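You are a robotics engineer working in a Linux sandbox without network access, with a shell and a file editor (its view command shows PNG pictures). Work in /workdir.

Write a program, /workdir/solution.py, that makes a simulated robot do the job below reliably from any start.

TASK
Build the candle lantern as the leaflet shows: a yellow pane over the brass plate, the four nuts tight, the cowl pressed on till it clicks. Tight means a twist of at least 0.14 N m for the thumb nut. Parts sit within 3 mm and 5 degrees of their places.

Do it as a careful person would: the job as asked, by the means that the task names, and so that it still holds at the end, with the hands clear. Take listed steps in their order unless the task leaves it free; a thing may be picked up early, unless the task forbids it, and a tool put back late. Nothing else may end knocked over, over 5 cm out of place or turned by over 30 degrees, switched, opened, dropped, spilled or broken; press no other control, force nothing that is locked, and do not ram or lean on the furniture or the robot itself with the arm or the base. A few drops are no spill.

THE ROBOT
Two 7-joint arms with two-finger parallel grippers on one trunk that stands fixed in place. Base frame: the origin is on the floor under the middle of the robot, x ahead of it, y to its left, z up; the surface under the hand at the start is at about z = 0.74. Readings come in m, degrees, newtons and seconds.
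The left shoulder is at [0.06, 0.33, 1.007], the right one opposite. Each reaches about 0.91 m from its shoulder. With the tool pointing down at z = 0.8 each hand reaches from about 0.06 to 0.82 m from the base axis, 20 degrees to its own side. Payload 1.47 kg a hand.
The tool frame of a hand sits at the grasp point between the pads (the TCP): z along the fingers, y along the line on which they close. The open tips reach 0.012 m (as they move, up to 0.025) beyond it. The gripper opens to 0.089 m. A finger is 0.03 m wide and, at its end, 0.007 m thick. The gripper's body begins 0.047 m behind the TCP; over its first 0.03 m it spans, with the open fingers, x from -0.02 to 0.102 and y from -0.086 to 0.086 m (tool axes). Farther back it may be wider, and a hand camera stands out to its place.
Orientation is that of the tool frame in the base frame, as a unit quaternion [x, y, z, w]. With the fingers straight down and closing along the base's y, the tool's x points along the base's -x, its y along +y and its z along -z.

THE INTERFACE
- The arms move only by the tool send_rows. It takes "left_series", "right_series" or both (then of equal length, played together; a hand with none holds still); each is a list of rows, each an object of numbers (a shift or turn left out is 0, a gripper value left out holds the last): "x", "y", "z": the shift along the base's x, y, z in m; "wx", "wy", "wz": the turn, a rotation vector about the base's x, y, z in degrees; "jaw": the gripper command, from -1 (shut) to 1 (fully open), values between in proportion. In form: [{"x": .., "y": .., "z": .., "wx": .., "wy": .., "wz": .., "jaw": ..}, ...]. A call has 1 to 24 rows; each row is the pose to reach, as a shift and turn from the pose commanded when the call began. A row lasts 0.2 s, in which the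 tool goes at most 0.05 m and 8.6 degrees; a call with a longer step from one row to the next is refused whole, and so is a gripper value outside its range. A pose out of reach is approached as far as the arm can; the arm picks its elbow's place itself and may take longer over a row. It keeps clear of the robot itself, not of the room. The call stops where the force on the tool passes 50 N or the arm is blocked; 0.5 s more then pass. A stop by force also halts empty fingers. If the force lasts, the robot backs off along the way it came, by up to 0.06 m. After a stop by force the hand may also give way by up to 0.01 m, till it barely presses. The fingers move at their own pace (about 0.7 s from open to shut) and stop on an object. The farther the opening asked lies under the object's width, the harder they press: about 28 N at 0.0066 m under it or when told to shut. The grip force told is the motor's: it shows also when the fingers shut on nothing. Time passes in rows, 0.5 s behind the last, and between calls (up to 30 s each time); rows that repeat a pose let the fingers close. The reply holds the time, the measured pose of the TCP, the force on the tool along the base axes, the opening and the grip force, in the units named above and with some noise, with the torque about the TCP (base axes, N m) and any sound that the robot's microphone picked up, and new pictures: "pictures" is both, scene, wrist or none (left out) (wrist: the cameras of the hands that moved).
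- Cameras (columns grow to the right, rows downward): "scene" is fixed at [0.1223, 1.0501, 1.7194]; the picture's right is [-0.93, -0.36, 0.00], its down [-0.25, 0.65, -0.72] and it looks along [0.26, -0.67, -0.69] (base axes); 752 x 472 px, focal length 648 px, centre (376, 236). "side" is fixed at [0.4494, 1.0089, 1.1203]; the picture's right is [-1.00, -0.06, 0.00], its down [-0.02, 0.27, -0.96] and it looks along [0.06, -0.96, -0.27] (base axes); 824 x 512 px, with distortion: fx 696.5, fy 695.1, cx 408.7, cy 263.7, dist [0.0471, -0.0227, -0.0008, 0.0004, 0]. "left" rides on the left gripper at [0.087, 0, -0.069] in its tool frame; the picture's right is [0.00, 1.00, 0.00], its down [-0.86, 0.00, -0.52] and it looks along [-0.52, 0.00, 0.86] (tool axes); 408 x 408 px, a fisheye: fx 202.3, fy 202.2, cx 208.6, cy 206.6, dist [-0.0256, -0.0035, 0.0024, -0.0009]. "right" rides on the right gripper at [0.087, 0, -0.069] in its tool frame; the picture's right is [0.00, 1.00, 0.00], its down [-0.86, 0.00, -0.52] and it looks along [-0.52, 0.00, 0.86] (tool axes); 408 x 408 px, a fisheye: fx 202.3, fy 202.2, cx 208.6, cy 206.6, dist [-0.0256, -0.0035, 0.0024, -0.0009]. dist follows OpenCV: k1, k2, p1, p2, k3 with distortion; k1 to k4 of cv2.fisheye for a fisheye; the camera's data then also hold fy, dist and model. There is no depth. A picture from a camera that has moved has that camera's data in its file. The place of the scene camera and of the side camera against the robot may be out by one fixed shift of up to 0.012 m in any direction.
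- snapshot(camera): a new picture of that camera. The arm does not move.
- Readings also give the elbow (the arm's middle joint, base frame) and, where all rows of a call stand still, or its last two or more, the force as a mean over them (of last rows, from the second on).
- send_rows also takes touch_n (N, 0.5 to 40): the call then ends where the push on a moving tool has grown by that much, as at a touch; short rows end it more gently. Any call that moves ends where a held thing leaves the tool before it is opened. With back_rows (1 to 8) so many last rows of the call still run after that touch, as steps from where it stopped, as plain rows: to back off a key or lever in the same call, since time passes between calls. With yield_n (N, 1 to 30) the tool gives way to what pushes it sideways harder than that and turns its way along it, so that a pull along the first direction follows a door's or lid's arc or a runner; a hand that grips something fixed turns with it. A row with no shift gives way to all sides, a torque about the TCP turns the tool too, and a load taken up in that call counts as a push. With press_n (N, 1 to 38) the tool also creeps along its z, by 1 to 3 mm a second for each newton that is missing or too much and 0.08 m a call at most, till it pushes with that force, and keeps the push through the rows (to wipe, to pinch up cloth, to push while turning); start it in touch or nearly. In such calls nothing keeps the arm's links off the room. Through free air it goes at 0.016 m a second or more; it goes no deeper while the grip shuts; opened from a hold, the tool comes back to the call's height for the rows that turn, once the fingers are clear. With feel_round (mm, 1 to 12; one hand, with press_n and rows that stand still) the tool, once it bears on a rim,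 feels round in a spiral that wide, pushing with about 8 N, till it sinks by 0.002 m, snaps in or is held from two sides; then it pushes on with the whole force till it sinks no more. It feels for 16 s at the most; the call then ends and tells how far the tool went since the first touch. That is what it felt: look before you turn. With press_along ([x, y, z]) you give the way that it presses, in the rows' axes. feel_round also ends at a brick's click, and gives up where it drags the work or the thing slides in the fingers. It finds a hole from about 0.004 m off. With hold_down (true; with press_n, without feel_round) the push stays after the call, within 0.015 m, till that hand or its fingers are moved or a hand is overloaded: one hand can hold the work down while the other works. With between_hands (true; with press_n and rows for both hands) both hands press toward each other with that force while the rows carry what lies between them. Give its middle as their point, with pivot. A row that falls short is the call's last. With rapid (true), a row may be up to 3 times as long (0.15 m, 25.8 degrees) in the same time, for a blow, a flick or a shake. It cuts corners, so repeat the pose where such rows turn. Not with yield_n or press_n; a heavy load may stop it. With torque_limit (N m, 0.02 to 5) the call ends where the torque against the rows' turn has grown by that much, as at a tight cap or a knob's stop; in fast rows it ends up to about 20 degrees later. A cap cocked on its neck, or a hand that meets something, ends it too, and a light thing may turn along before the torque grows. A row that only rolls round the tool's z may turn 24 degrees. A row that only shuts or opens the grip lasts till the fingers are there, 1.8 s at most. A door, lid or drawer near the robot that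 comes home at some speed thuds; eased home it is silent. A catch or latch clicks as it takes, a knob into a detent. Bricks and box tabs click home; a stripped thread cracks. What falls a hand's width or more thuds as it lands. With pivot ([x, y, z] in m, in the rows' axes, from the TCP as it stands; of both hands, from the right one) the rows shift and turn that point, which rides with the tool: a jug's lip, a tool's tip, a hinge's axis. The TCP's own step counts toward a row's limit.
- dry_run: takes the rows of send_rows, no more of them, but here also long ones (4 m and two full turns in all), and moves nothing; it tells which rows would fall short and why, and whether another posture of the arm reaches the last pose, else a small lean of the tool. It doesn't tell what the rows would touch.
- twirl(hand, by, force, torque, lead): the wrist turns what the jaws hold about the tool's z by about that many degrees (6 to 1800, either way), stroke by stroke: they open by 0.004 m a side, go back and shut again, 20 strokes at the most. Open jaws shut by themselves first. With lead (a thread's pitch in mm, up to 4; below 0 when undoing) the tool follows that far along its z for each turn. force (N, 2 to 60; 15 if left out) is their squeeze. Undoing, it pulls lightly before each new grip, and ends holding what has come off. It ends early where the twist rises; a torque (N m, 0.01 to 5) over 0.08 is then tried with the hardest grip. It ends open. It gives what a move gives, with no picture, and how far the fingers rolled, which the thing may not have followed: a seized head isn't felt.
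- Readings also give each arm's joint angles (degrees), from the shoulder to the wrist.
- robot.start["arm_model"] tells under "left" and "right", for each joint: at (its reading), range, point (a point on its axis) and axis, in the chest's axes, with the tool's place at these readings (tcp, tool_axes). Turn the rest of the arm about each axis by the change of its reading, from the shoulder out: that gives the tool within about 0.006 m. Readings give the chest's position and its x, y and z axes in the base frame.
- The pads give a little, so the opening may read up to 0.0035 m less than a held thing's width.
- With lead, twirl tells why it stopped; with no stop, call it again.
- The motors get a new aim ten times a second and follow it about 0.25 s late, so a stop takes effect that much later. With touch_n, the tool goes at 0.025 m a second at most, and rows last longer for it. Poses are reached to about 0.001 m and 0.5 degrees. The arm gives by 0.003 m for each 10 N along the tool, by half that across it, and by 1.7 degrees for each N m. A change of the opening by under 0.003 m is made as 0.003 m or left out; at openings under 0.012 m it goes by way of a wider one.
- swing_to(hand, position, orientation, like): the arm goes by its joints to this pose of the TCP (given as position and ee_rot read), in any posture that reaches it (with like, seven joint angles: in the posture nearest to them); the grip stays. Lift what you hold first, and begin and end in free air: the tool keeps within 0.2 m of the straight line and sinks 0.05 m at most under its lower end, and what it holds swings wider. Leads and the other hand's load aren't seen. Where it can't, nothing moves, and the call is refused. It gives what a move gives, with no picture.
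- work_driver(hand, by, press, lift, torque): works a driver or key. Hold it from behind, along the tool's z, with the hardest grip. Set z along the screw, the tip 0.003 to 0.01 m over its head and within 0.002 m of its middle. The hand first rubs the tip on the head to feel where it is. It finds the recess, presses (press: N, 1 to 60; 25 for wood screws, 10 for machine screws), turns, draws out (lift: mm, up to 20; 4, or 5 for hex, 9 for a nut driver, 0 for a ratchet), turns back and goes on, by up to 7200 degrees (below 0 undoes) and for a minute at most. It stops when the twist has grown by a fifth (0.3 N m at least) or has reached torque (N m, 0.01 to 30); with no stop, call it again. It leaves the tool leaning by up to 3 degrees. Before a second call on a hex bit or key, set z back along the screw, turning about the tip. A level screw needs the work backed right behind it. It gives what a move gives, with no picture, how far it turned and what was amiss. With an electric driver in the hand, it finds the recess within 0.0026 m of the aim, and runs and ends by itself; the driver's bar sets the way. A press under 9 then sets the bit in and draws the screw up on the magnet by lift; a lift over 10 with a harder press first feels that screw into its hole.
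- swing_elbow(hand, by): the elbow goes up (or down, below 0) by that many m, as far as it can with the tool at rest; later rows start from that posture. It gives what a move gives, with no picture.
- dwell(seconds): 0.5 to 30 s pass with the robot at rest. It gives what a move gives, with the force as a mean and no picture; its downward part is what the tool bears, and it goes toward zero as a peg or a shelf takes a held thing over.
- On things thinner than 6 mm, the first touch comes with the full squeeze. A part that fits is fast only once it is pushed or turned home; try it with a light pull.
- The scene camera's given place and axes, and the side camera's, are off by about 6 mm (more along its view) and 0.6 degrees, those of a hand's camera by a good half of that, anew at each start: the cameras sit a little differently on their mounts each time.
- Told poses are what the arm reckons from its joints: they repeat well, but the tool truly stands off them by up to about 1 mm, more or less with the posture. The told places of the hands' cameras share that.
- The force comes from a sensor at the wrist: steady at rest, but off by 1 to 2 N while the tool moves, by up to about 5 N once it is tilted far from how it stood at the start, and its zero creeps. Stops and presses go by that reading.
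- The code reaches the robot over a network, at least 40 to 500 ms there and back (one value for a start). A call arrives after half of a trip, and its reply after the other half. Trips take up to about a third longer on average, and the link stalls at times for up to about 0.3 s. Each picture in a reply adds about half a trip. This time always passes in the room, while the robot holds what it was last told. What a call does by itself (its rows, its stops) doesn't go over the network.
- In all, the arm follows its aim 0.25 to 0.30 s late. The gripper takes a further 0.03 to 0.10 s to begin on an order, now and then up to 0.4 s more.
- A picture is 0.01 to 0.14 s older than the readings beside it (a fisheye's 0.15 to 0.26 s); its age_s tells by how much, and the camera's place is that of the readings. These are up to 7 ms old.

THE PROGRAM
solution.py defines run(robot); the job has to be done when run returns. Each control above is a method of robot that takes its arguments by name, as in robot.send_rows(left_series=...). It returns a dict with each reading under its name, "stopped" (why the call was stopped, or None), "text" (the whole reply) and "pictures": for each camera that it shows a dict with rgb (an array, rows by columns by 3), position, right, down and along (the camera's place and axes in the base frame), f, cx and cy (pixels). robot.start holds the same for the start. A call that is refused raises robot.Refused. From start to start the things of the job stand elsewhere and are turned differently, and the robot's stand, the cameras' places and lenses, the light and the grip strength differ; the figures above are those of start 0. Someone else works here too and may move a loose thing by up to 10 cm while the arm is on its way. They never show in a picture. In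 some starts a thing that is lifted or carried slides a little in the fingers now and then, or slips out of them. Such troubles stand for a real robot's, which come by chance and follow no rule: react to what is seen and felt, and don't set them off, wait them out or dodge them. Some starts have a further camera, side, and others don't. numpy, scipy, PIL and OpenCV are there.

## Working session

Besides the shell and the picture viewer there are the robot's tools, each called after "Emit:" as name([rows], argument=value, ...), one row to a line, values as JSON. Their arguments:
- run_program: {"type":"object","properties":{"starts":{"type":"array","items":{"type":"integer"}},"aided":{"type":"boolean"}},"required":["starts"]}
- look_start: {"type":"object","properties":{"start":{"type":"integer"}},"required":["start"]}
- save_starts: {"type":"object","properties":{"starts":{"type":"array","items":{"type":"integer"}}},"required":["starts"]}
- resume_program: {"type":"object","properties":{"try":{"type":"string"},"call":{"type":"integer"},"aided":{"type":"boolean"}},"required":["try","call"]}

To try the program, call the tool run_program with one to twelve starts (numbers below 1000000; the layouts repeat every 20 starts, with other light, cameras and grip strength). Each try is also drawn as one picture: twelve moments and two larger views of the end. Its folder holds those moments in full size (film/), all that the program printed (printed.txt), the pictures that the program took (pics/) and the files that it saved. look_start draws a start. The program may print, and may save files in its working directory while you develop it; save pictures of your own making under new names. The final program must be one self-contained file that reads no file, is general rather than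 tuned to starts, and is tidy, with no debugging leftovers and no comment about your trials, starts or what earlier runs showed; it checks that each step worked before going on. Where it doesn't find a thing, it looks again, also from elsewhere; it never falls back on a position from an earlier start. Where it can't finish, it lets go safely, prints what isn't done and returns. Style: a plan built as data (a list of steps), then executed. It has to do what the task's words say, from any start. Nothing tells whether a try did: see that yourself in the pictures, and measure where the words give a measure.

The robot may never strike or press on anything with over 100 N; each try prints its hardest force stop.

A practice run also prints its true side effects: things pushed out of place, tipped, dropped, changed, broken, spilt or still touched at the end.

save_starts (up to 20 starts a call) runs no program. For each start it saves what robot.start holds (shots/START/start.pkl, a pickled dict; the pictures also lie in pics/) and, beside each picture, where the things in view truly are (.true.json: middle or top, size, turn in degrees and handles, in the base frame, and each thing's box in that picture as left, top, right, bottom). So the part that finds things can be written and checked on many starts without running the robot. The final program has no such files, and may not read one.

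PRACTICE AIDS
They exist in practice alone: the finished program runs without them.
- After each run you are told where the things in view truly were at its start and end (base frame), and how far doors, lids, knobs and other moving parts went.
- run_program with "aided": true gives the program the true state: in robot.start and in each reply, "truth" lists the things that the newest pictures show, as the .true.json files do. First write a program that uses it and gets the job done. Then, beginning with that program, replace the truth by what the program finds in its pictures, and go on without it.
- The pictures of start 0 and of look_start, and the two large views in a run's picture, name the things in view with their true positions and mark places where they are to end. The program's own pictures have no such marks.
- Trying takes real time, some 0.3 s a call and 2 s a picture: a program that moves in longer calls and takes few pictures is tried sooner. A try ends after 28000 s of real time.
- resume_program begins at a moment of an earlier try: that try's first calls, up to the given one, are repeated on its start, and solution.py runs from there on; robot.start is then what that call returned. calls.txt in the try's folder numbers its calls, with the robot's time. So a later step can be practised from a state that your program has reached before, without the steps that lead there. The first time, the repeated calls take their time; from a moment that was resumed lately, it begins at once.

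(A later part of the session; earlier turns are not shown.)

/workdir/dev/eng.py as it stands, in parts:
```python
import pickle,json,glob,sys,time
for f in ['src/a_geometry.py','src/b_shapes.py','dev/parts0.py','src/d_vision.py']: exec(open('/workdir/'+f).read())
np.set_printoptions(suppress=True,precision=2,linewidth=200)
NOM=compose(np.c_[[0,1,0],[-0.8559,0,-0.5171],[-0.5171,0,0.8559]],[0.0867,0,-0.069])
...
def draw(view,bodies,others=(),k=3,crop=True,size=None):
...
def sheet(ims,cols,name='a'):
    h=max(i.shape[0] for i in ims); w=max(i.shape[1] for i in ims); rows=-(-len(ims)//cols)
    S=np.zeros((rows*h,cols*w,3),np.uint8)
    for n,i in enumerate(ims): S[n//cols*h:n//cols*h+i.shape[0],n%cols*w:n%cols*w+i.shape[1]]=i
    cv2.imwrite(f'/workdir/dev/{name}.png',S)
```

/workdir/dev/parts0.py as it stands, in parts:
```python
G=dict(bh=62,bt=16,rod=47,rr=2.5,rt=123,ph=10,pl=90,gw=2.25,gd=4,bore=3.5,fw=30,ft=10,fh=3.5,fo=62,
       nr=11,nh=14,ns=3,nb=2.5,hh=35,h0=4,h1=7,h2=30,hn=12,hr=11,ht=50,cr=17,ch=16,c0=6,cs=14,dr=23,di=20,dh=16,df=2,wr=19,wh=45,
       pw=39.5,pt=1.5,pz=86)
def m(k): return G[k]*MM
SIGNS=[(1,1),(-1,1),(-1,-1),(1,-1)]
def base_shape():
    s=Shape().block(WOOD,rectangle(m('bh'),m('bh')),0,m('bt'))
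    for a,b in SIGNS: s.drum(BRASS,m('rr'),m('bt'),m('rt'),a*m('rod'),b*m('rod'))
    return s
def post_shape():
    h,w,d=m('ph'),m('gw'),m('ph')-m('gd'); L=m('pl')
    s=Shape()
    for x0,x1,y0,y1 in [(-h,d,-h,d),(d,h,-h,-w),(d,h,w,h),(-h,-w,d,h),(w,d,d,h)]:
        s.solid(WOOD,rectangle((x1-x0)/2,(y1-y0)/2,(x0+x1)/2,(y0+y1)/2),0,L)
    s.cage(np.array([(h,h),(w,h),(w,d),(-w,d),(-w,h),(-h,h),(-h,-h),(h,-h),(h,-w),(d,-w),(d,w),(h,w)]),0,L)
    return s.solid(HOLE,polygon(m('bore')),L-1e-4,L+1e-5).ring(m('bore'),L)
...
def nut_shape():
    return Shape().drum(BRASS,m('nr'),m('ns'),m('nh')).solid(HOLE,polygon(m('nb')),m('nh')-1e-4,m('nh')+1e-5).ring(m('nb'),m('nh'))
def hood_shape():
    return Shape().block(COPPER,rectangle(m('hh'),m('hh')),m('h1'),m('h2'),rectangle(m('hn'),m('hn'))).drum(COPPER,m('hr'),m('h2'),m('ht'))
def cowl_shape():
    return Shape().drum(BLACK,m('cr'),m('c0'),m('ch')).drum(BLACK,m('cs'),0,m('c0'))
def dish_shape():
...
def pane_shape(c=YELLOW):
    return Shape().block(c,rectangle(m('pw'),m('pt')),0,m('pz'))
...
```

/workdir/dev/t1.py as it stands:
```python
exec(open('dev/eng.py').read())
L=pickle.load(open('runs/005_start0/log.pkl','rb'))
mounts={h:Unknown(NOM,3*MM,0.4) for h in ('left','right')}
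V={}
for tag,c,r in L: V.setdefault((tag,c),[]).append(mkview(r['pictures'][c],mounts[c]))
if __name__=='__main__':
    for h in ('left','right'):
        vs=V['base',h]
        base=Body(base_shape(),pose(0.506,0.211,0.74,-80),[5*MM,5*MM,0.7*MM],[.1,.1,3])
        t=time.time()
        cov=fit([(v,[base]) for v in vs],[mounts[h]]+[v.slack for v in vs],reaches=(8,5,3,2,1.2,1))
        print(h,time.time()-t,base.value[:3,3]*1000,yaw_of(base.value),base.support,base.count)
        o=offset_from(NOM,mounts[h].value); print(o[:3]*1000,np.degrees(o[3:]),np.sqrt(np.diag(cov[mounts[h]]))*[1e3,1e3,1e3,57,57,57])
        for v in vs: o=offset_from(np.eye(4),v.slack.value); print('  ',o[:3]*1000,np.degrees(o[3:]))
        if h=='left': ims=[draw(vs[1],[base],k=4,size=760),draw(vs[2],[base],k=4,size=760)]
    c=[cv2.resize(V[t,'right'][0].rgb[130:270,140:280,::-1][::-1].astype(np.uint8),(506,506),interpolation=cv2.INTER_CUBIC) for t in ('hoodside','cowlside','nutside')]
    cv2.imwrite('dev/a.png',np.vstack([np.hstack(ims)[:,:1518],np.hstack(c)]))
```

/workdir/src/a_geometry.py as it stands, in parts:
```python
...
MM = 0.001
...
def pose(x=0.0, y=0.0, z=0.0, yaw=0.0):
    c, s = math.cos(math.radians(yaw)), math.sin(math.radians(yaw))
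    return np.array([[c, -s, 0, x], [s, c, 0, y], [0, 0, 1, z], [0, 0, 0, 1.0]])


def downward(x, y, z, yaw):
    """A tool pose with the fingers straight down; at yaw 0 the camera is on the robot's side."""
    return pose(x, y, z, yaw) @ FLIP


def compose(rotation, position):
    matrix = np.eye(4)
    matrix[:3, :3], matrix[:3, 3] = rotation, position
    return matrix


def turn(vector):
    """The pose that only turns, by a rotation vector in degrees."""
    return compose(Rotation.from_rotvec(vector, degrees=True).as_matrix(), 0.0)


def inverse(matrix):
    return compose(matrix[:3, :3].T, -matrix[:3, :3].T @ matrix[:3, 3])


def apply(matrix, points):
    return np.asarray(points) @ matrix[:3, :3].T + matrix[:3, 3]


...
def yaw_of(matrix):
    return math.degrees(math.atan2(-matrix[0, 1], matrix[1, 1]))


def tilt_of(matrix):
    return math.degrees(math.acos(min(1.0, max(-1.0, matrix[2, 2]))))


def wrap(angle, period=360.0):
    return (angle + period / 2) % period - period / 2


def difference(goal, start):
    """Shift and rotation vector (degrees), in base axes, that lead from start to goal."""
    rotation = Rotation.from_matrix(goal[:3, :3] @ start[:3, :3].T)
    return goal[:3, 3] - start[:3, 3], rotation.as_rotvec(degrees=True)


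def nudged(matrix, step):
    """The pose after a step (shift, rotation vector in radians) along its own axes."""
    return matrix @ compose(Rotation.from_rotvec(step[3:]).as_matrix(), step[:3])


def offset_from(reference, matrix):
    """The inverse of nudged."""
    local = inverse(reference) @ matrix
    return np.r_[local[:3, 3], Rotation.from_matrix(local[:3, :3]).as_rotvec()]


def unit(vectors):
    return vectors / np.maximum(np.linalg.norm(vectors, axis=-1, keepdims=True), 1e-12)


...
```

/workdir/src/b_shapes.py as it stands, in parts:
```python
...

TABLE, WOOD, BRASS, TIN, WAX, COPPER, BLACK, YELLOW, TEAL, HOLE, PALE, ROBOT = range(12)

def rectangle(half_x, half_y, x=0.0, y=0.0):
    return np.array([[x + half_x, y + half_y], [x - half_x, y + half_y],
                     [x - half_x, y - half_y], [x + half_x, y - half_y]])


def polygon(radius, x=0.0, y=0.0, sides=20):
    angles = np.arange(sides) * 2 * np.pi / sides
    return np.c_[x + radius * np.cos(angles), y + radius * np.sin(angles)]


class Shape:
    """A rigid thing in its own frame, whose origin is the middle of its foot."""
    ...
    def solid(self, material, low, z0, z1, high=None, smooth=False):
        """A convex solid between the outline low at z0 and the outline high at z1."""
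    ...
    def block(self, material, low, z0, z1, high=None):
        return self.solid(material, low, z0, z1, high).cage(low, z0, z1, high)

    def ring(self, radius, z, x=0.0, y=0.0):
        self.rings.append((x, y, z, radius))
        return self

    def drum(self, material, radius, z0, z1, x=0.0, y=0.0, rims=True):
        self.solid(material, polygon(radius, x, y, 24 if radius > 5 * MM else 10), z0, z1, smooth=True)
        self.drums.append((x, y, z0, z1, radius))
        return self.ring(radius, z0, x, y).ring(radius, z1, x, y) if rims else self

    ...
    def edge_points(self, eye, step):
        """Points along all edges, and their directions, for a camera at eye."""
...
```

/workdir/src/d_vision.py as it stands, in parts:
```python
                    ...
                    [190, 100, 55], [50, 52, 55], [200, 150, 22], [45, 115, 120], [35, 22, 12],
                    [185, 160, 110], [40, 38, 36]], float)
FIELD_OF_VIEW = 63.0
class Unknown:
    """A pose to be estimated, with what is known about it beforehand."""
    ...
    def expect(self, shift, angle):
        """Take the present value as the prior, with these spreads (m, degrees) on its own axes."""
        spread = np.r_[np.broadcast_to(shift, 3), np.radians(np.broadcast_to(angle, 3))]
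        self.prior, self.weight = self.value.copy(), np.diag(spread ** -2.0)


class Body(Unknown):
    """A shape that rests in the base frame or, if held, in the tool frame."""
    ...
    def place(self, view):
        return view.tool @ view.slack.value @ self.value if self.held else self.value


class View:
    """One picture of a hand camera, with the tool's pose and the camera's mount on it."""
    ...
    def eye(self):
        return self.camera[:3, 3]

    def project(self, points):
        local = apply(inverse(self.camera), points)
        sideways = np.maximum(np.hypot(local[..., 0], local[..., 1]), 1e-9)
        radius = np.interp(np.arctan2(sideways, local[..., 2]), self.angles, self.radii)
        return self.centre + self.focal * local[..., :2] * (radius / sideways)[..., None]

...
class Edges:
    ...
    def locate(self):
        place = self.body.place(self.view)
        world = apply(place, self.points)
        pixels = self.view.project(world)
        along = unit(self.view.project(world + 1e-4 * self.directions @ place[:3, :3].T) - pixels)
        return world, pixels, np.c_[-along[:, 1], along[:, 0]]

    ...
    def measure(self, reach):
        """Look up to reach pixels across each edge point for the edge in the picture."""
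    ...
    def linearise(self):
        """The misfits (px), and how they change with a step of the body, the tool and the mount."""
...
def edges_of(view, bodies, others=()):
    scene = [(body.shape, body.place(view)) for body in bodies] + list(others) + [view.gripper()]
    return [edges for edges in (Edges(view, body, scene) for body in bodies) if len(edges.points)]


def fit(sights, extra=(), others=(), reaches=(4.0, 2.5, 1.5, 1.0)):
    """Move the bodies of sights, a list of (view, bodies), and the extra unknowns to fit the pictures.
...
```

View /workdir/dev/a.png

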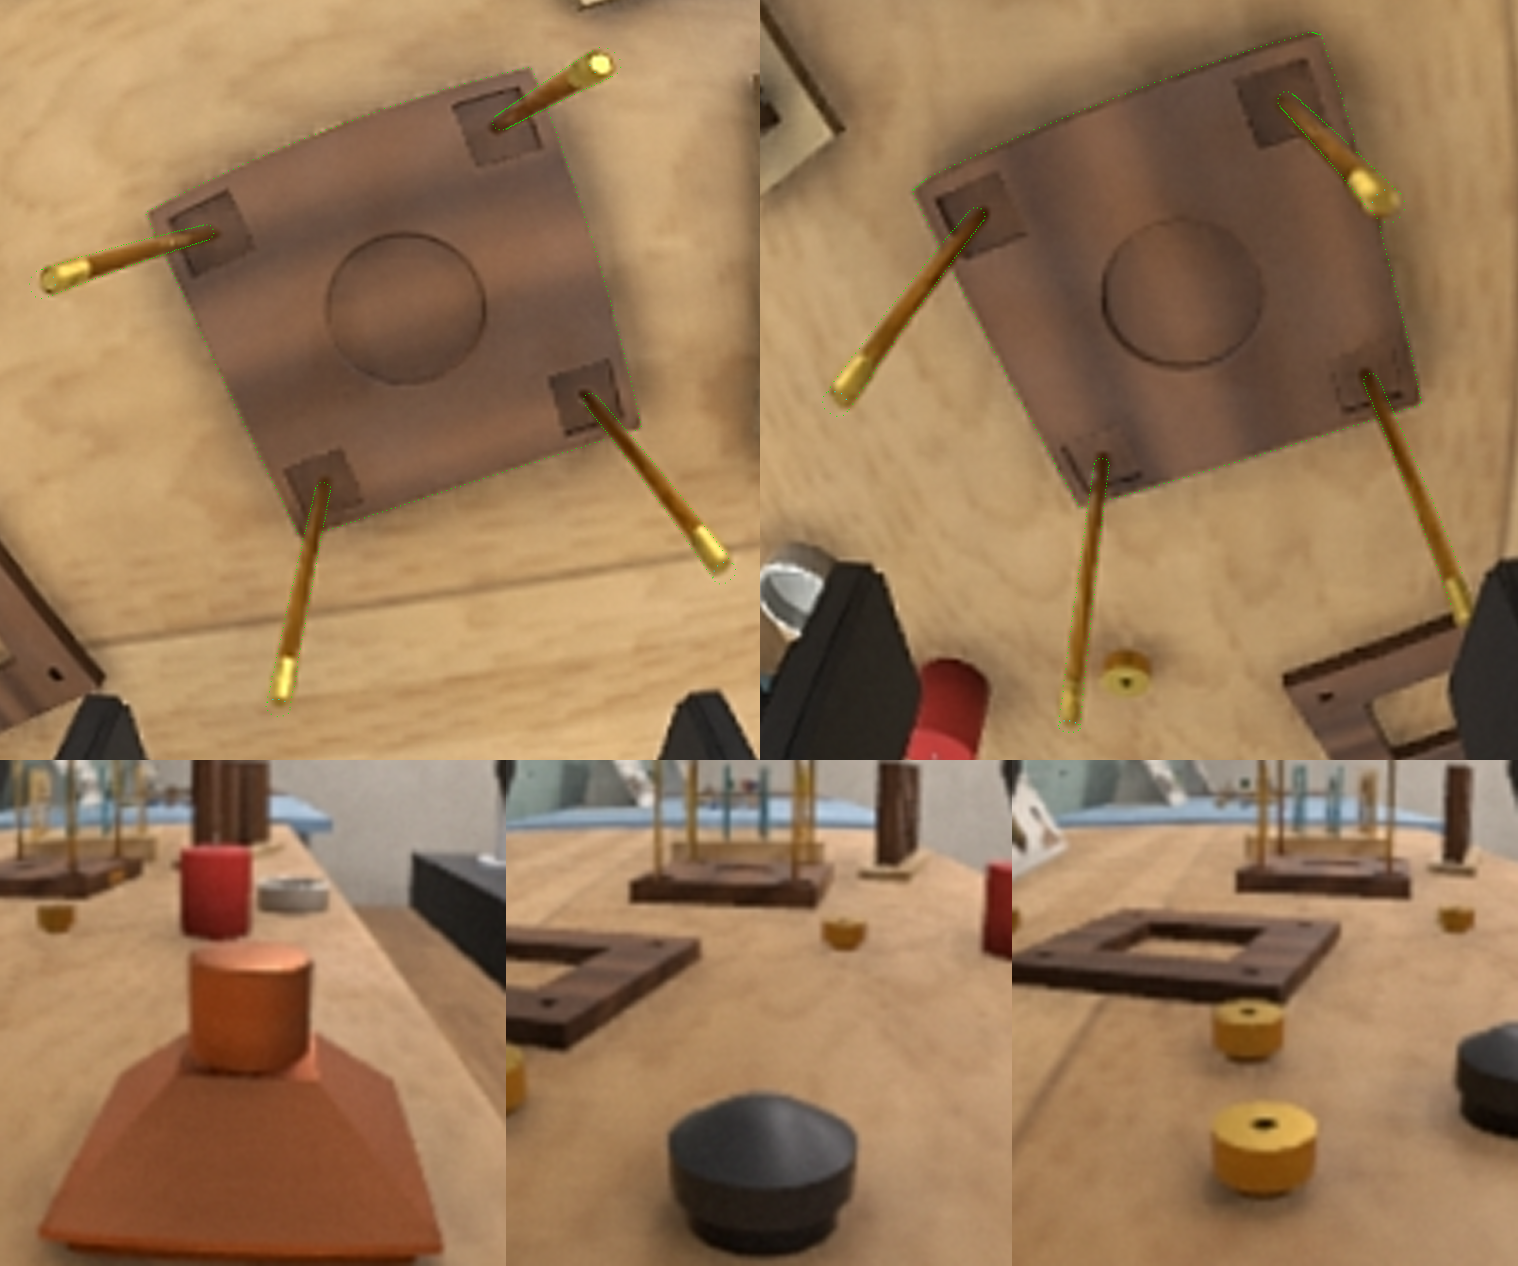

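```bash
cd /workdir; python3 - <<'E'
s=open('dev/parts0.py').read()
s=s.replace("cr=17,ch=16,c0=6,cs=14","cr=17,ch=16,c0=6,cs=14,ct=22,hs=29,nc=7.5,tr=2.7,tz=108,rec=24,pk=11")
s=s.replace("""    for a,b in SIGNS: s.drum(BRASS,m('rr'),m('bt'),m('rt'),a*m('rod'),b*m('rod'))""","""    for a,b in SIGNS: s.drum(BRASS,m('rr'),m('bt'),m('tz'),a*m('rod'),b*m('rod'),rims=False).drum(THREAD,m('tr'),m('tz'),m('rt'),a*m('rod'),b*m('rod'))""")
s=s.replace("return Shape().drum(BRASS,m('nr'),m('ns'),m('nh'))","return Shape().drum(BRASS,m('nc'),0,m('ns')).drum(BRASS,m('nr'),m('ns'),m('nh'))")
s=s.replace("return Shape().block(COPPER,","return Shape().block(COPPER,rectangle(m('hs'),m('hs')),0,m('h0')).block(COPPER,rectangle(m('hh'),m('hh')),m('h0'),m('h1')).block(COPPER,")
s=s.replace(".drum(BLACK,m('cs'),0,m('c0'))",".drum(BLACK,m('cs'),0,m('c0')).solid(BLACK,polygon(m('cr')),m('ch'),m('ct'),polygon(3*MM),smooth=True).ring(3*MM,m('ct'))")
open('dev/parts0.py','w').write(s)
s=open('src/b_shapes.py').read()
s=s.replace("PALE, ROBOT = range(12)","PALE, THREAD, ROBOT = range(13)"); open('src/b_shapes.py','w').write(s)
s=open('src/d_vision.py').read()
s=s.replace("[185, 160, 110], [40, 38, 36]]","[185, 160, 110], [205, 175, 70], [40, 38, 36]]"); open('src/d_vision.py','w').write(s)
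E
cat > dev/t2.py <<'E'
__name__='x'
exec(open('dev/t1.py').read())
from scipy.spatial import cKDTree
def dimfit(groups,params,extra,iters=(5,3,2,1.5,1.2,1,1),others=(),fscale=False):
    """groups: list of (views, [(body,builder)])"""
    allb=[(b,f) for _,bs in groups for b,f in bs]; allb=list(dict.fromkeys(allb))
    unk=[b for b,_ in allb]+list(extra); slot={u:slice(6*i,6*i+6) for i,u in enumerate(unk)}; n0=6*len(unk); N=n0+len(params)+1
    builder=dict(allb); G0={k:G[k] for k in params}
    for reach in iters:
        for b,f in allb: b.shape=f()
        pert={}
        for k in params:
            G[k]+=0.2; pert[k]={b:f() for b,f in allb}; G[k]-=0.2
        A=np.zeros((N,N)); g=np.zeros(N); res=[]
        for u,w in slot.items(): A[w,w]=u.weight; g[w]=-u.weight@offset_from(u.prior,u.value)
        for i,k in enumerate(params): A[n0+i,n0+i]=1/2.**2; g[n0+i]=-(G[k]-G0[k])/4
        A[-1,-1]=1 if fscale else 1e12
        for vs,bs in groups:
            for v in vs:
                for e in edges_of(v,[b for b,_ in bs],others):
                    e.measure(reach); r,terms=e.linearise(); J=np.zeros((len(r),N))
                    for u,j in terms:
                        if u in slot: J[:,slot[u]]=j
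                    pl=e.body.place(v); px=e.locate()[1]; eye=apply(inverse(pl),v.eye)
                    for i,k in enumerate(params):
                        P,D=pert[k][e.body].edge_points(eye,0.3*MM)
                        idx=cKDTree(np.c_[P,np.abs(D)*0.003]).query(np.c_[e.points,np.abs(e.directions)*0.003])[1]
                        d=P[idx]-e.points; d-=(d*e.directions).sum(1)[:,None]*e.directions
                        d[np.linalg.norm(d,axis=1)<2e-5]=0
                        J[:,n0+i]=((v.project(apply(pl,e.points+d))-px)*e.normals).sum(1)/0.2
                    J[:,-1]=((px-v.centre)*e.normals).sum(1)/v.focal[0]
                    w=e.trust/(1+(r/(0.45*reach))**2)/0.49
                    A+=J.T@(w[:,None]*J); g+=J.T@(w*r); res.append(np.abs(r[e.trust>0.5]))
        st=np.linalg.solve(A,g)
        for u,w in slot.items(): u.value=nudged(u.value,st[w])
        for i,k in enumerate(params): G[k]+=st[n0+i]
        for v in set(v for vs,_ in groups for v in vs): v.focal=v.focal+st[-1]
    C=np.sqrt(np.diag(np.linalg.inv(A)))
    print({k:(round(float(G[k]),2),round(float(C[n0+i]),2)) for i,k in enumerate(params)},'med res',np.median(np.concatenate(res)).round(3),v.focal)
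    for b,f in allb: b.shape=f(); print('   ',b.value[:3,3]*1000,round(yaw_of(b.value),2),round(tilt_of(b.value),2))
def rest(sh,x,y,yaw,z=0.74,ya=3): return Body(sh,pose(x,y,z,yaw),[5*MM,5*MM,0.3*MM],[.1,.1,ya])
def sl(*keys): return [v.slack for k in keys for v in V[k]]
def showm():
    for h in mounts: o=offset_from(NOM,mounts[h].value); print(h,o[:3]*1000,np.degrees(o[3:]))
base=rest(base_shape(),0.506,0.211,-80)
for h in mounts: fit([(v,[base]) for v in V['base',h]],[mounts[h]]+sl(('base',h)),reaches=(8,5,3,2))
dimfit([(V['base','left']+V['base','right'],[(base,base_shape)])],['bh','bt','rod','rr','tr','tz','rt'],list(mounts.values())+sl(('base','left'),('base','right')),fscale=False)
showm()
for k in V:
    if k[0]=='base':
        for v in V[k]: o=offset_from(np.eye(4),v.slack.value); print('  ',o[:3]*1000,np.degrees(o[3:]))
posts=[(rest(post_shape(),x,y,yaw,0.75),post_shape) for x,y,yaw in [(0.336,0.442,-72),(0.352,0.395,108),(0.367,0.347,18),(0.383,0.3,-72)]]
dimfit([(V['post','left'],posts)],['ph','pl','gw','gd','bore'],sl(('post','left')))
panes=[(rest(pane_shape(c),x,y,-94,0.748),(lambda c=c:pane_shape(c))) for x,y,c in [(0.452,0.389,YELLOW),(0.487,0.387,TEAL),(0.522,0.384,TEAL),(0.557,0.382,YELLOW)]]
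rack=(Shape().block(PALE,rectangle(0.044,0.066),0,0.026),pose(0.5045,0.3855,0.74,-94))
dimfit([(V['pane','left'],panes)],['pw','pt','pz'],sl(('pane','left')),others=[rack])
ims=[draw(V['post','left'][1],[b for b,_ in posts[1:3]],k=5,size=500),draw(V['pane','left'][3],[b for b,_ in panes],[rack],k=4,size=500),draw(V['pane','left'][0],[b for b,_ in panes],[rack],k=4,size=500)]
for tag,f,p,ps in [('frame',frame_shape,(0.596,-0.027,-164),['fo','fw','ft','fh']),('hood',hood_shape,(0.346,-0.211,93),['hh','hs','h0','h1','h2','hn','hr','ht']),
     ('cowl',cowl_shape,(0.495,-0.176,0),['cr','ch','c0','cs','ct']),('nut',nut_shape,(0.451,0.039,0),['nr','nh','ns','nb','nc']),('dish',dish_shape,(0.318,0.106,0),['dr','dh']),('candle',candle_shape,(0.363,0.032,0),['wr','wh'])]:
    b=rest(f(),*p); ks=[(tag,'right')]; gr=[(V[tag,'right'],[(b,f)])]; show=V[tag,'right'][1],b
    if (tag+'side','right') in V:
        b2=b if tag!='nut' else rest(f(),0.56,-0.218,0); gr.append((V[tag+'side','right'],[(b2,f)])); ks.append((tag+'side','right')); show=V[tag+'side','right'][0],b2
    fit([(v,[b]) for v in V[tag,'right']],reaches=(10,6,3))
    print(tag); dimfit(gr,ps,sl(*ks),iters=(3,2,1.5,1.2,1,1)); ims.append(draw(show[0],[show[1]],k=6,size=500))
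sheet(ims,3)
E
python3 dev/t2.py
```

```text
{'bh': (62.85, 0.2), 'bt': (15.22, 0.41), 'rod': (46.66, 0.14), 'rr': (2.08, 0.01), 'tr': (2.47, 0.02), 'tz': (111.88, 0.48), 'rt': (122.75, 0.5)} med res 0.159 [202.3 202.2]
    [506.62 210.48 739.9 ] -79.67 0.04
left [-1.56  0.18 -0.52] [-0.45 -0.06  0.17]
right [-0.2   4.97 -7.72] [-0.14  0.06  0.36]
   [ 0.1   1.07 -0.17] [-0.02 -0.03 -0.15]
   [-0.39 -1.2  -0.16] [0.05 0.04 0.15]
   [-0.04 -0.45 -0.01] [ 0.03 -0.07 -0.11]
   [-0.24 -0.42 -0.1 ] [ 0.08 -0.08 -0.  ]
   [ 0.05 -0.1  -0.05] [-0.02 -0.02 -0.1 ]
   [-0.02  0.57  0.57] [-0.06  0.01  0.11]
   [0.43 0.13 0.03] [-0.06  0.04 -0.01]
   [ 0.11  0.37 -0.11] [0.   0.1  0.12]
   [-0.33  0.47 -0.99] [-0.17 -0.05  0.06]
   [0.31 0.41 0.63] [ 0.01  0.07 -0.04]
   [ 0.05 -0.62  0.54] [0.1  0.04 0.06]
   [-0.03 -0.26 -0.35] [ 0.05 -0.06 -0.07]
{'ph': (10.01, 0.01), 'pl': (90.93, 0.14), 'gw': (2.23, 0.03), 'gd': (4.04, 0.05), 'bore': (3.11, 0.02)} med res 0.132 [202.3 202.2]
    [336.62 443.44 750.17] -71.38 0.14
    [352.63 395.48 750.11] 108.38 0.12
    [368.68 347.46 750.02] 18.29 0.16
    [384.7  299.5  749.98] -71.41 0.18
{'pw': (39.55, 0.09), 'pt': (1.42, 0.01), 'pz': (85.66, 0.32)} med res 0.207 [202.3 202.2]
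    [452.48 389.44 748.28] -93.75 0.08
    [487.68 387.02 748.38] -93.79 0.01
    [522.99 384.71 748.59] -93.82 0.08
    [558.12 382.35 746.74] -93.82 0.1
frame
{'fo': (62.92, 0.04), 'fw': (32.5, 0.04), 'ft': (9.4, 0.1), 'fh': (3.38, 0.03)} med res 0.114 [202.3 202.2]
    [595.01 -27.93 741.32] -163.96 0.06
hood
{'hh': (35.54, 0.07), 'hs': (29.14, 0.54), 'h0': (6.5, 0.51), 'h1': (9.67, 0.38), 'h2': (31.0, 0.37), 'hn': (13.21, 0.07), 'hr': (11.93, 0.05), 'ht': (50.57, 0.35)} med res 0.111 [202.3 202.2]
    [ 345.12 -211.86  740.15] 92.91 0.02
cowl
{'cr': (18.06, 0.05), 'ch': (18.04, 0.21), 'c0': (8.32, 0.28), 'cs': (15.21, 0.13), 'ct': (22.15, 1.1)} med res 0.145 [202.3 202.2]
    [ 492.53 -188.38  740.57] 0.0 0.0
nut
{'nr': (10.99, 0.09), 'nh': (15.04, 0.38), 'ns': (4.68, 0.52), 'nb': (2.55, 0.09), 'nc': (6.6, 0.6)} med res 0.174 [202.3 202.2]
    [450.04  37.68 740.24] 0.0 0.01
    [ 558.68 -220.51  739.92] 0.0 0.0
dish
{'dr': (23.28, 0.08), 'dh': (17.56, 0.42)} med res 0.217 [202.3 202.2]
    [317.45 105.39 740.32] 0.0 0.04
candle
{'wr': (18.9, 0.06), 'wh': (43.61, 0.27)} med res 0.151 [202.3 202.2]
    [362.62  30.81 740.73] -0.0 0.03
```

View /workdir/dev/a.png

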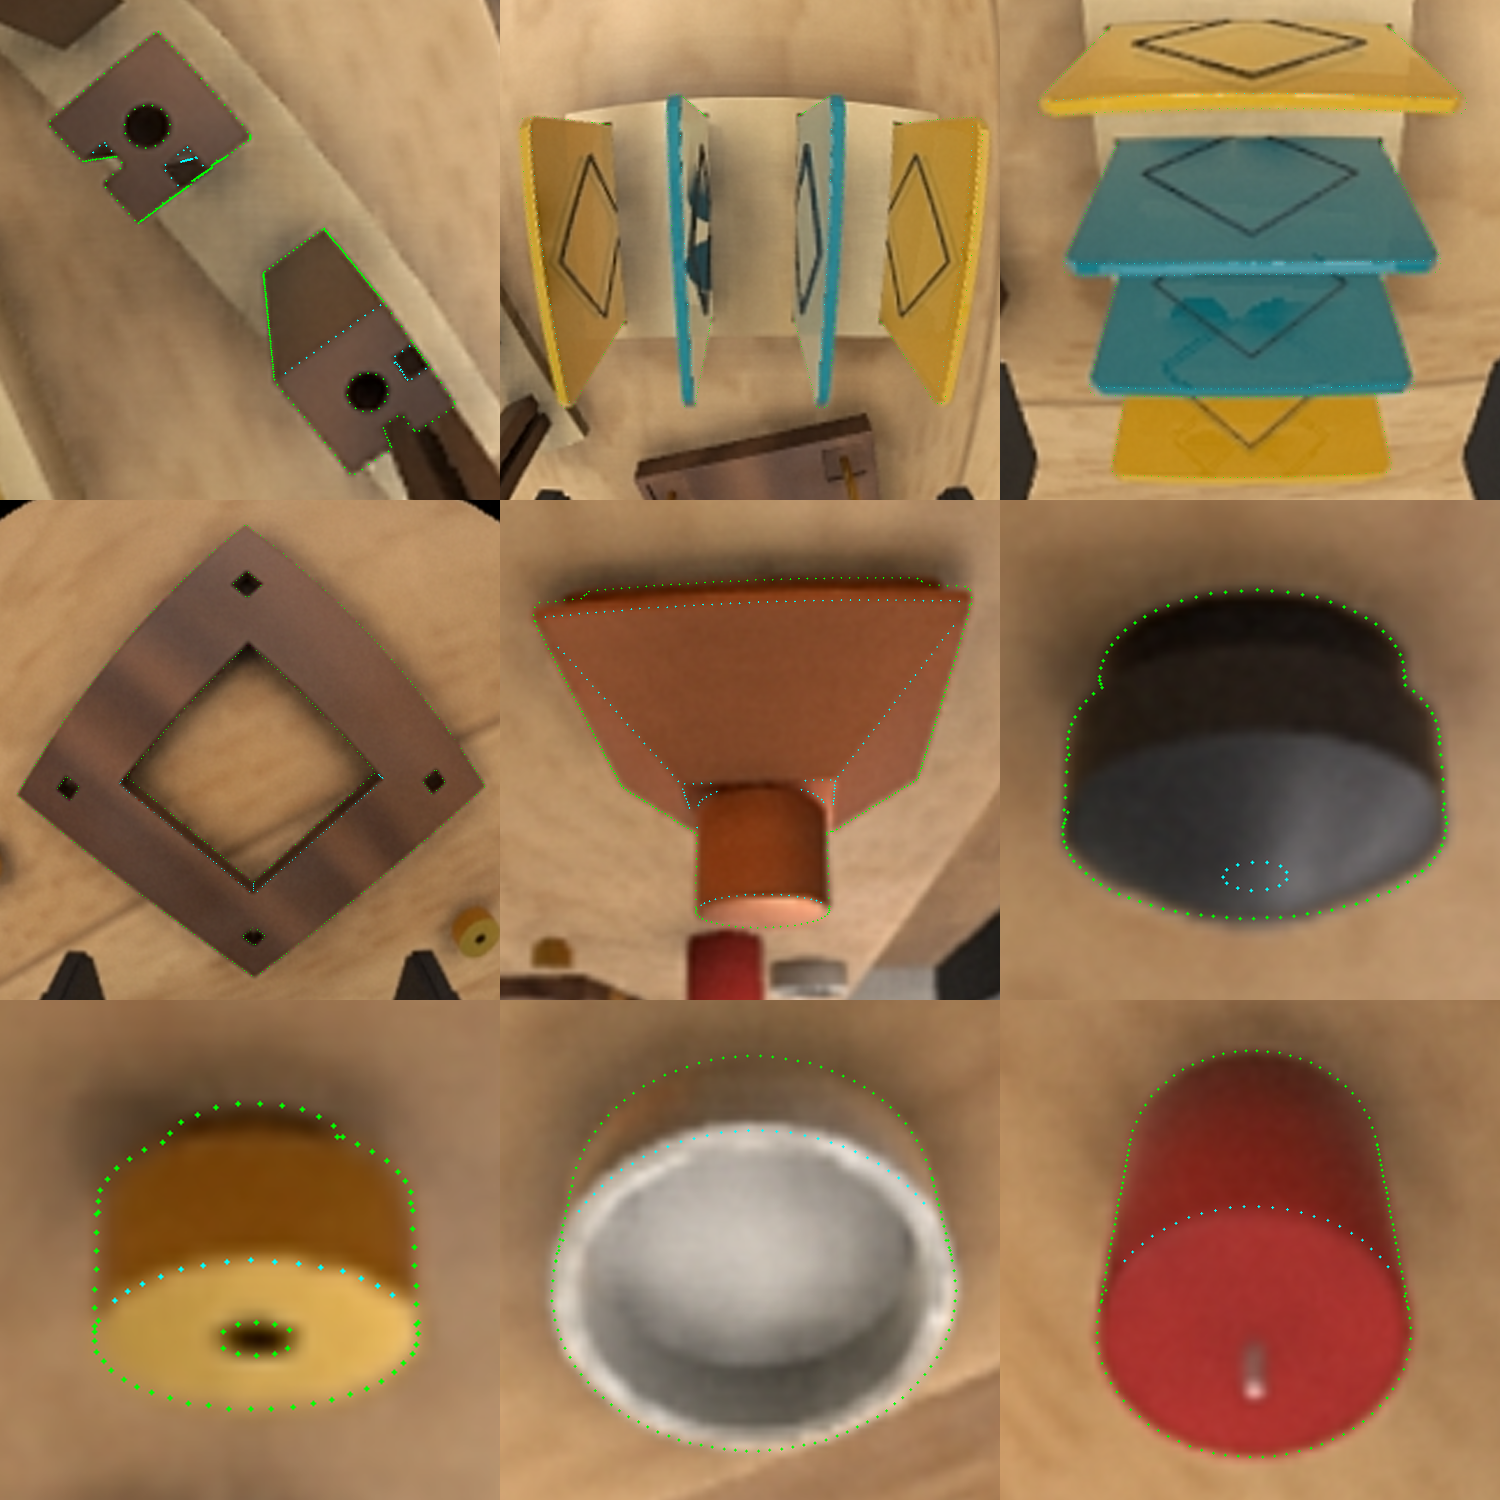

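```bash
cd /workdir; grep -n "^left" runs/005_start0/printed.txt | sed -n 1,10p | cut -c1-200; sed -n '1,/^def showm/p' dev/t2.py > dev/dim.py; sed -n '/^def showm/{n;p}' dev/t2.py >> dev/dim.py
cat > dev/t3.py <<'E'
exec(open('dev/dim.py').read())
G.update(rod=46,rr=2.05,tr=2.45,tz=112,bt=15,bore=3.1,fw=32,fh=3.35)
base=rest(base_shape(),0.506,0.211,-80)
for h in mounts: fit([(v,[base]) for v in V['base',h]],[mounts[h]]+sl(('base',h)),reaches=(8,5,3,2))
for fs in (False,True):
  for k in V:
    for v in V[k]: v.slack.value=np.eye(4); v.slack.expect(1*MM,0.15)
  dimfit([(V['base','left']+V['base','right'],[(base,base_shape)])],['bt','rod','rr','tr','tz','rt'],list(mounts.values())+sl(('base','left'),('base','right')),fscale=fs)
  showm()
  for k in V:
    if k[0]=='base':
        for v in V[k]:
            a=v.tool@v.slack.value@v.mount.value; b=v.tool@v.mount.value
            print('  ',(apply(a@inverse(b),[0.506,0.211,0.8])-[0.506,0.211,0.8])*1000,difference(a,b)[1])
E
python3 dev/t3.py
```

```text
2:left to [0.506 0.211 0.93 ] err mm [-0.5 -0.2 -0.5] deg [ 0.   0.  -0.1] None [-80.5, -10.4, 92.6, 122.3, 12.3, 57.8, 175.4] 5.3
3:left to [0.506 0.211 0.9  ] err mm [0.4 1.5 0. ] deg [0.01 0.11 0.02] None [-87.9, -17.0, 99.0, 124.2, 20.7, 55.0, 169.2] 6.2
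4:left to [0.5552 0.2023 0.9   ] err mm [ 0.3 -1.3  0.1] deg [0.13 0.22 0.02] None [-104.7, -28.4, 111.3, 111.8, 30.3, 61.0, 163.3] 7.4
5:left to [0.506 0.211 0.9  ] err mm [-0.7  0.5  0.6] deg [-0.4   0.12  0.02] None [-101.4, -6.6, 114.9, 125.1, 8.1, 52.3, 88.7] 10.8
6:left to [0.4973 0.1618 0.9   ] err mm [ 0.5 -0.3  0.1] deg [0.01 0.16 0.18] None [-100.1, -9.1, 119.4, 123.0, 9.9, 53.2, 93.9] 12.1
7:left to [0.506 0.211 0.9  ] err mm [-0.3  0.7 -0.1] deg [-0.1   0.12  0.02] None [-108.9, -5.6, 122.7, 124.9, 6.1, 52.3, 0.2] 15.3
8:left to [0.4568 0.2197 0.9   ] err mm [ 0.6 -1.5 -0.3] deg [-0.05 -0.57 -0.44] None [-111.4, 10.0, 128.2, 135.5, -10.4, 50.6, 13.4] 16.6
9:left to [0.506 0.211 0.9  ] err mm [-0.2  0.5  0. ] deg [0.25 0.06 0.34] None [-106.5, -6.0, 120.5, 124.9, 6.2, 52.4, -89.3] 19.9
10:left to [0.5147 0.2602 0.9   ] err mm [-0.7  0.5 -0.4] deg [ 0.18  0.15 -0.14] None [-109.0, -6.1, 116.7, 125.3, 6.7, 52.3, -96.4] 21.1
11:left to [0.514  0.2607 0.93  ] err mm [ 0.7 -0.5  0.9] deg [-0.04 -0.48 -0.14] None [-106.0, -0.1, 114.7, 123.2, 0.0, 56.2, -91.4] 22.2
{'bt': (15.67, 0.4), 'rod': (46.11, 0.04), 'rr': (2.05, 0.01), 'tr': (2.44, 0.02), 'tz': (110.89, 0.39), 'rt': (121.57, 0.39)} med res 0.159 [202.3 202.2]
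    [506.51 210.24 739.95] -79.56 0.04
left [-1.71 -0.53  1.86] [-0.49  0.01  0.06]
right [-0.31  4.31 -4.91] [-0.19  0.09  0.25]
   [0.32 0.74 0.18] [-0.01 -0.06  0.18]
   [-0.24 -1.28  0.24] [-0.04  0.07 -0.2 ]
   [-0.77 -0.61 -0.07] [-0.13  0.05  0.16]
   [-0.61 -0.24  0.03] [-0.08  0.12 -0.02]
   [-0.37 -0.04  0.08] [-0.04  0.04  0.13]
   [ 0.01 -1.09 -0.64] [-0.08 -0.01 -0.14]
   [-0.29 -0.38 -0.04] [-0.02  0.1   0.03]
   [-0.73 -0.71  0.25] [-0.14  0.01 -0.15]
   [0.81 1.15 1.63] [ 0.23 -0.09 -0.08]
   [ 0.65  0.81 -0.41] [ 0.1  -0.02  0.04]
   [ 0.46  1.21 -0.45] [ 0.17 -0.05 -0.11]
   [0.49 0.55 0.67] [ 0.07 -0.06  0.13]
{'bt': (15.76, 0.41), 'rod': (46.08, 0.04), 'rr': (2.05, 0.01), 'tr': (2.43, 0.02), 'tz': (110.61, 0.4), 'rt': (121.24, 0.4)} med res 0.156 [201.24 201.14]
    [506.51 210.23 739.98] -79.56 0.04
left [-1.7  -0.92  2.92] [-0.6   0.01  0.06]
right [-0.31  3.96 -3.71] [-0.27  0.09  0.24]
   [0.33 0.73 0.09] [-0.01 -0.05  0.18]
   [-0.25 -1.3   0.27] [-0.03  0.06 -0.19]
   [-0.78 -0.65 -0.15] [-0.12  0.05  0.16]
   [-0.61 -0.25  0.06] [-0.09  0.12 -0.02]
   [-0.39 -0.06  0.01] [-0.02  0.03  0.12]
   [ 0.01 -1.12 -0.6 ] [-0.07  0.   -0.14]
   [-0.28 -0.37 -0.12] [-0.02  0.1   0.04]
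   [-0.73 -0.74  0.3 ] [-0.12  0.01 -0.14]
   [0.86 1.14 1.55] [ 0.23 -0.09 -0.12]
   [ 0.66  0.83 -0.28] [ 0.07 -0.01  0.03]
   [ 0.42  1.24 -0.51] [ 0.14 -0.04 -0.06]
   [0.5  0.63 0.46] [ 0.05 -0.07  0.12]
```

```bash
cd /workdir; cat > src/f_hand.py <<'E'

# ---------------------------------------------------------------------------
# A hand: its moves, its fingers and its camera
# ---------------------------------------------------------------------------

OPEN = 0.089
WRIST_HEIGHT, WRIST_OFFSET = 0.247, 0.076
EASY_REACH, FULL_REACH, NEAR_REACH = 0.625, 0.643, 0.14
ROLL_LIMIT = 155.0


class Trouble(Exception):
    """A step did not work; it may be tried again."""


class Dropped(Trouble):
    """The part has left the fingers."""


class Hand:
    def __init__(self, robot, name):
        self.robot, self.name = robot, name
        self.side = 1 if name == "left" else -1
        start = robot.start
        self.shoulder = np.add(start["chest position"], start["arm_model"][name]["point"][0])
        self.read(start)
        self.told_mount = inverse(self.tool) @ self.told_camera(start["pictures"][name])
        self.mount = Unknown(self.told_mount, 4 * MM, 0.5)
        self.held = None

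    @staticmethod
    def told_camera(picture):
        axes = np.c_[picture["right"], picture["down"], picture["along"]]
        return compose(Rotation.from_matrix(axes).as_matrix(), picture["position"])

    def read(self, reply):
        def reading(key):
            return reply[f"{self.name}_{key}"]

        self.tool = compose(Rotation.from_quat(reading("ee_rot")).as_matrix(), reading("position"))
        self.gap, self.joints = reading("finger_gap"), reading("joint angles")
        self.force, self.torque = np.array(reading("contact_force")), np.array(reading("wrist_torque"))
        self.reply, self.stopped = reply, reply["stopped"]

    def look(self):
        picture = self.robot.snapshot(camera=self.name)["pictures"][self.name]
        rotation = self.told_camera(picture)[:3, :3] @ self.told_mount[:3, :3].T
        self.tool = compose(rotation, self.tool[:3, 3])
        return View(picture, self.tool, self.mount, self.gap)

    def bearing(self, tool):
        return math.degrees(math.atan2(tool[1, 3] - self.shoulder[1], tool[0, 3] - self.shoulder[0]))

    def roll(self, tool):
        """The last joint's angle from the middle of its range, with the arm in one upright plane."""
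        return wrap(yaw_of(tool) - self.bearing(tool) + 180.0)

    def stretch(self, tool):
        """The distance from the shoulder to the wrist."""
        flange = tool[:3, 3] - WRIST_HEIGHT * tool[:3, 2] - self.shoulder
        outward = flange - tool[:3, 2] * (flange @ tool[:3, 2])
        return float(np.linalg.norm(flange - WRIST_OFFSET * unit(outward)))

    def reaches(self, tool, limit=FULL_REACH):
        return NEAR_REACH < self.stretch(tool) < limit and abs(self.roll(tool)) < ROLL_LIMIT

    def send(self, path, jaw=None, **options):
        """One call through the poses of path."""
        rows = []
        for goal in path:
            row = dict(zip(("x", "y", "z", "wx", "wy", "wz"), np.concatenate(difference(goal, self.tool)).tolist()))
            rows.append(row if jaw is None else dict(row, jaw=jaw))
        self.read(self.robot.send_rows(**{self.name + "_series": rows}, **options))

    def line(self, start, goal, pace):
        """Poses from start to goal, turning the way that keeps the last joint off its ends."""
        actual = self.side * self.joints[6]
        begin = self.bearing(start) - 180.0 + actual + wrap(self.roll(start) - actual)
        end = self.bearing(goal) - 180.0 + self.roll(goal)
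        if abs(wrap(end - begin)) < 3.0:
            end = begin + wrap(end - begin)
        first, last = (pose(yaw=-yaw) @ compose(tool[:3, :3], 0.0) for yaw, tool in ((begin, start), (end, goal)))
        lean, shift = difference(last, first)[1], goal[:3, 3] - start[:3, 3]
        count = max(1, math.ceil(max(np.linalg.norm(shift) / pace, math.hypot(end - begin, *lean) / 8.0)))
        return [pose(*(start[:3, 3] + share * shift), begin + share * (end - begin)) @ turn(share * lean) @ first
                for share in np.arange(1, count + 1) / count]

    def move(self, goal, pace=0.04, jaw=None):
        """Go straight to goal through free air and come to rest there."""
        for _ in range(5):
            path = self.line(self.tool, goal, pace)
            self.send(path[:21] + path[-1:] * (len(path) <= 21), jaw)
            if self.stopped:
                raise Trouble(f"the {self.name} hand was stopped: {self.stopped}")
            shift, rotation = difference(goal, self.tool)
            if np.linalg.norm(shift) < 2.5 * MM and np.linalg.norm(rotation) < 1.2:
                return
        raise Trouble(f"the {self.name} hand does not get to {np.round(goal[:3, 3], 3)}")

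    def swing(self, goal):
        """Go to goal by the joints, ending with the elbow up."""
        posture = [-self.side * self.bearing(goal), 5.0, 0.0, 110.0, 0.0, 65.0, self.side * self.roll(goal)]
        orientation = Rotation.from_matrix(goal[:3, :3]).as_quat().tolist()
        self.read(self.robot.swing_to(hand=self.name, position=goal[:3, 3].tolist(),
                                      orientation=orientation, like=posture))

    def open(self, width=OPEN):
        self.send([self.tool], jaw=min(1.0, 2 * width / OPEN - 1))

E
cat > dev/harness.py <<'E'

import pickle as _pk, time as _tm, traceback as _tb
class _Rec:
    def __init__(s,r): s.r=r; s.start=r.start; s.Refused=r.Refused; s.log=[('start',{},r.start)]; s.n=0
    def __getattr__(s,k):
        f=getattr(s.r,k)
        def g(**kw):
            s.n+=1
            try: r=f(**kw)
            except s.Refused as e:
                s.log.append((k,kw,('refused',str(e)))); raise
            s.log.append((k,kw,r)); return r
        return g
_run=run
REC=None
def run(robot):
    global REC
    np.set_printoptions(suppress=True,precision=2,linewidth=200)
    REC=_Rec(robot)
    try: _run(REC)
    finally: _pk.dump(REC.log,open('log.pkl','wb'))
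E
cat src/a_geometry.py src/b_shapes.py dev/parts0.py src/d_vision.py src/f_hand.py > solution.py; cat >> solution.py <<'E'
SURVEY={'left':[(0.40,0.44,-50),(0.52,0.30,-160),(0.42,0.14,-290)],'right':[(0.42,-0.03,-20),(0.54,-0.18,-140),(0.42,-0.38,-270)]}
def run(robot):
    hands=[Hand(robot,n) for n in ('left','right')]
    for h in hands: print(h.name,h.joints,h.told_mount[:3,3]*1000)
    L,R=hands
    for h in hands:
        x,y,yaw=SURVEY[h.name][0]; h.swing(downward(x,y,1.0,yaw)); h.send([h.tool]); print(h.name,h.joints,h.side*h.roll(h.tool),h.stretch(h.tool))
    for i in range(3):
        for h in (R,L):
            x,y,yaw=SURVEY[h.name][i]
            if i: h.move(downward(x,y,1.0,yaw))
        for h in hands:
            v=h.look(); print(h.name,h.joints,round(h.side*h.roll(h.tool)),(inverse(h.tool)@h.told_camera(REC.log[-1][2]['pictures'][h.name]))[:3,3]*1000)
E
cat dev/harness.py >> solution.py
```

```text
(no output)
```

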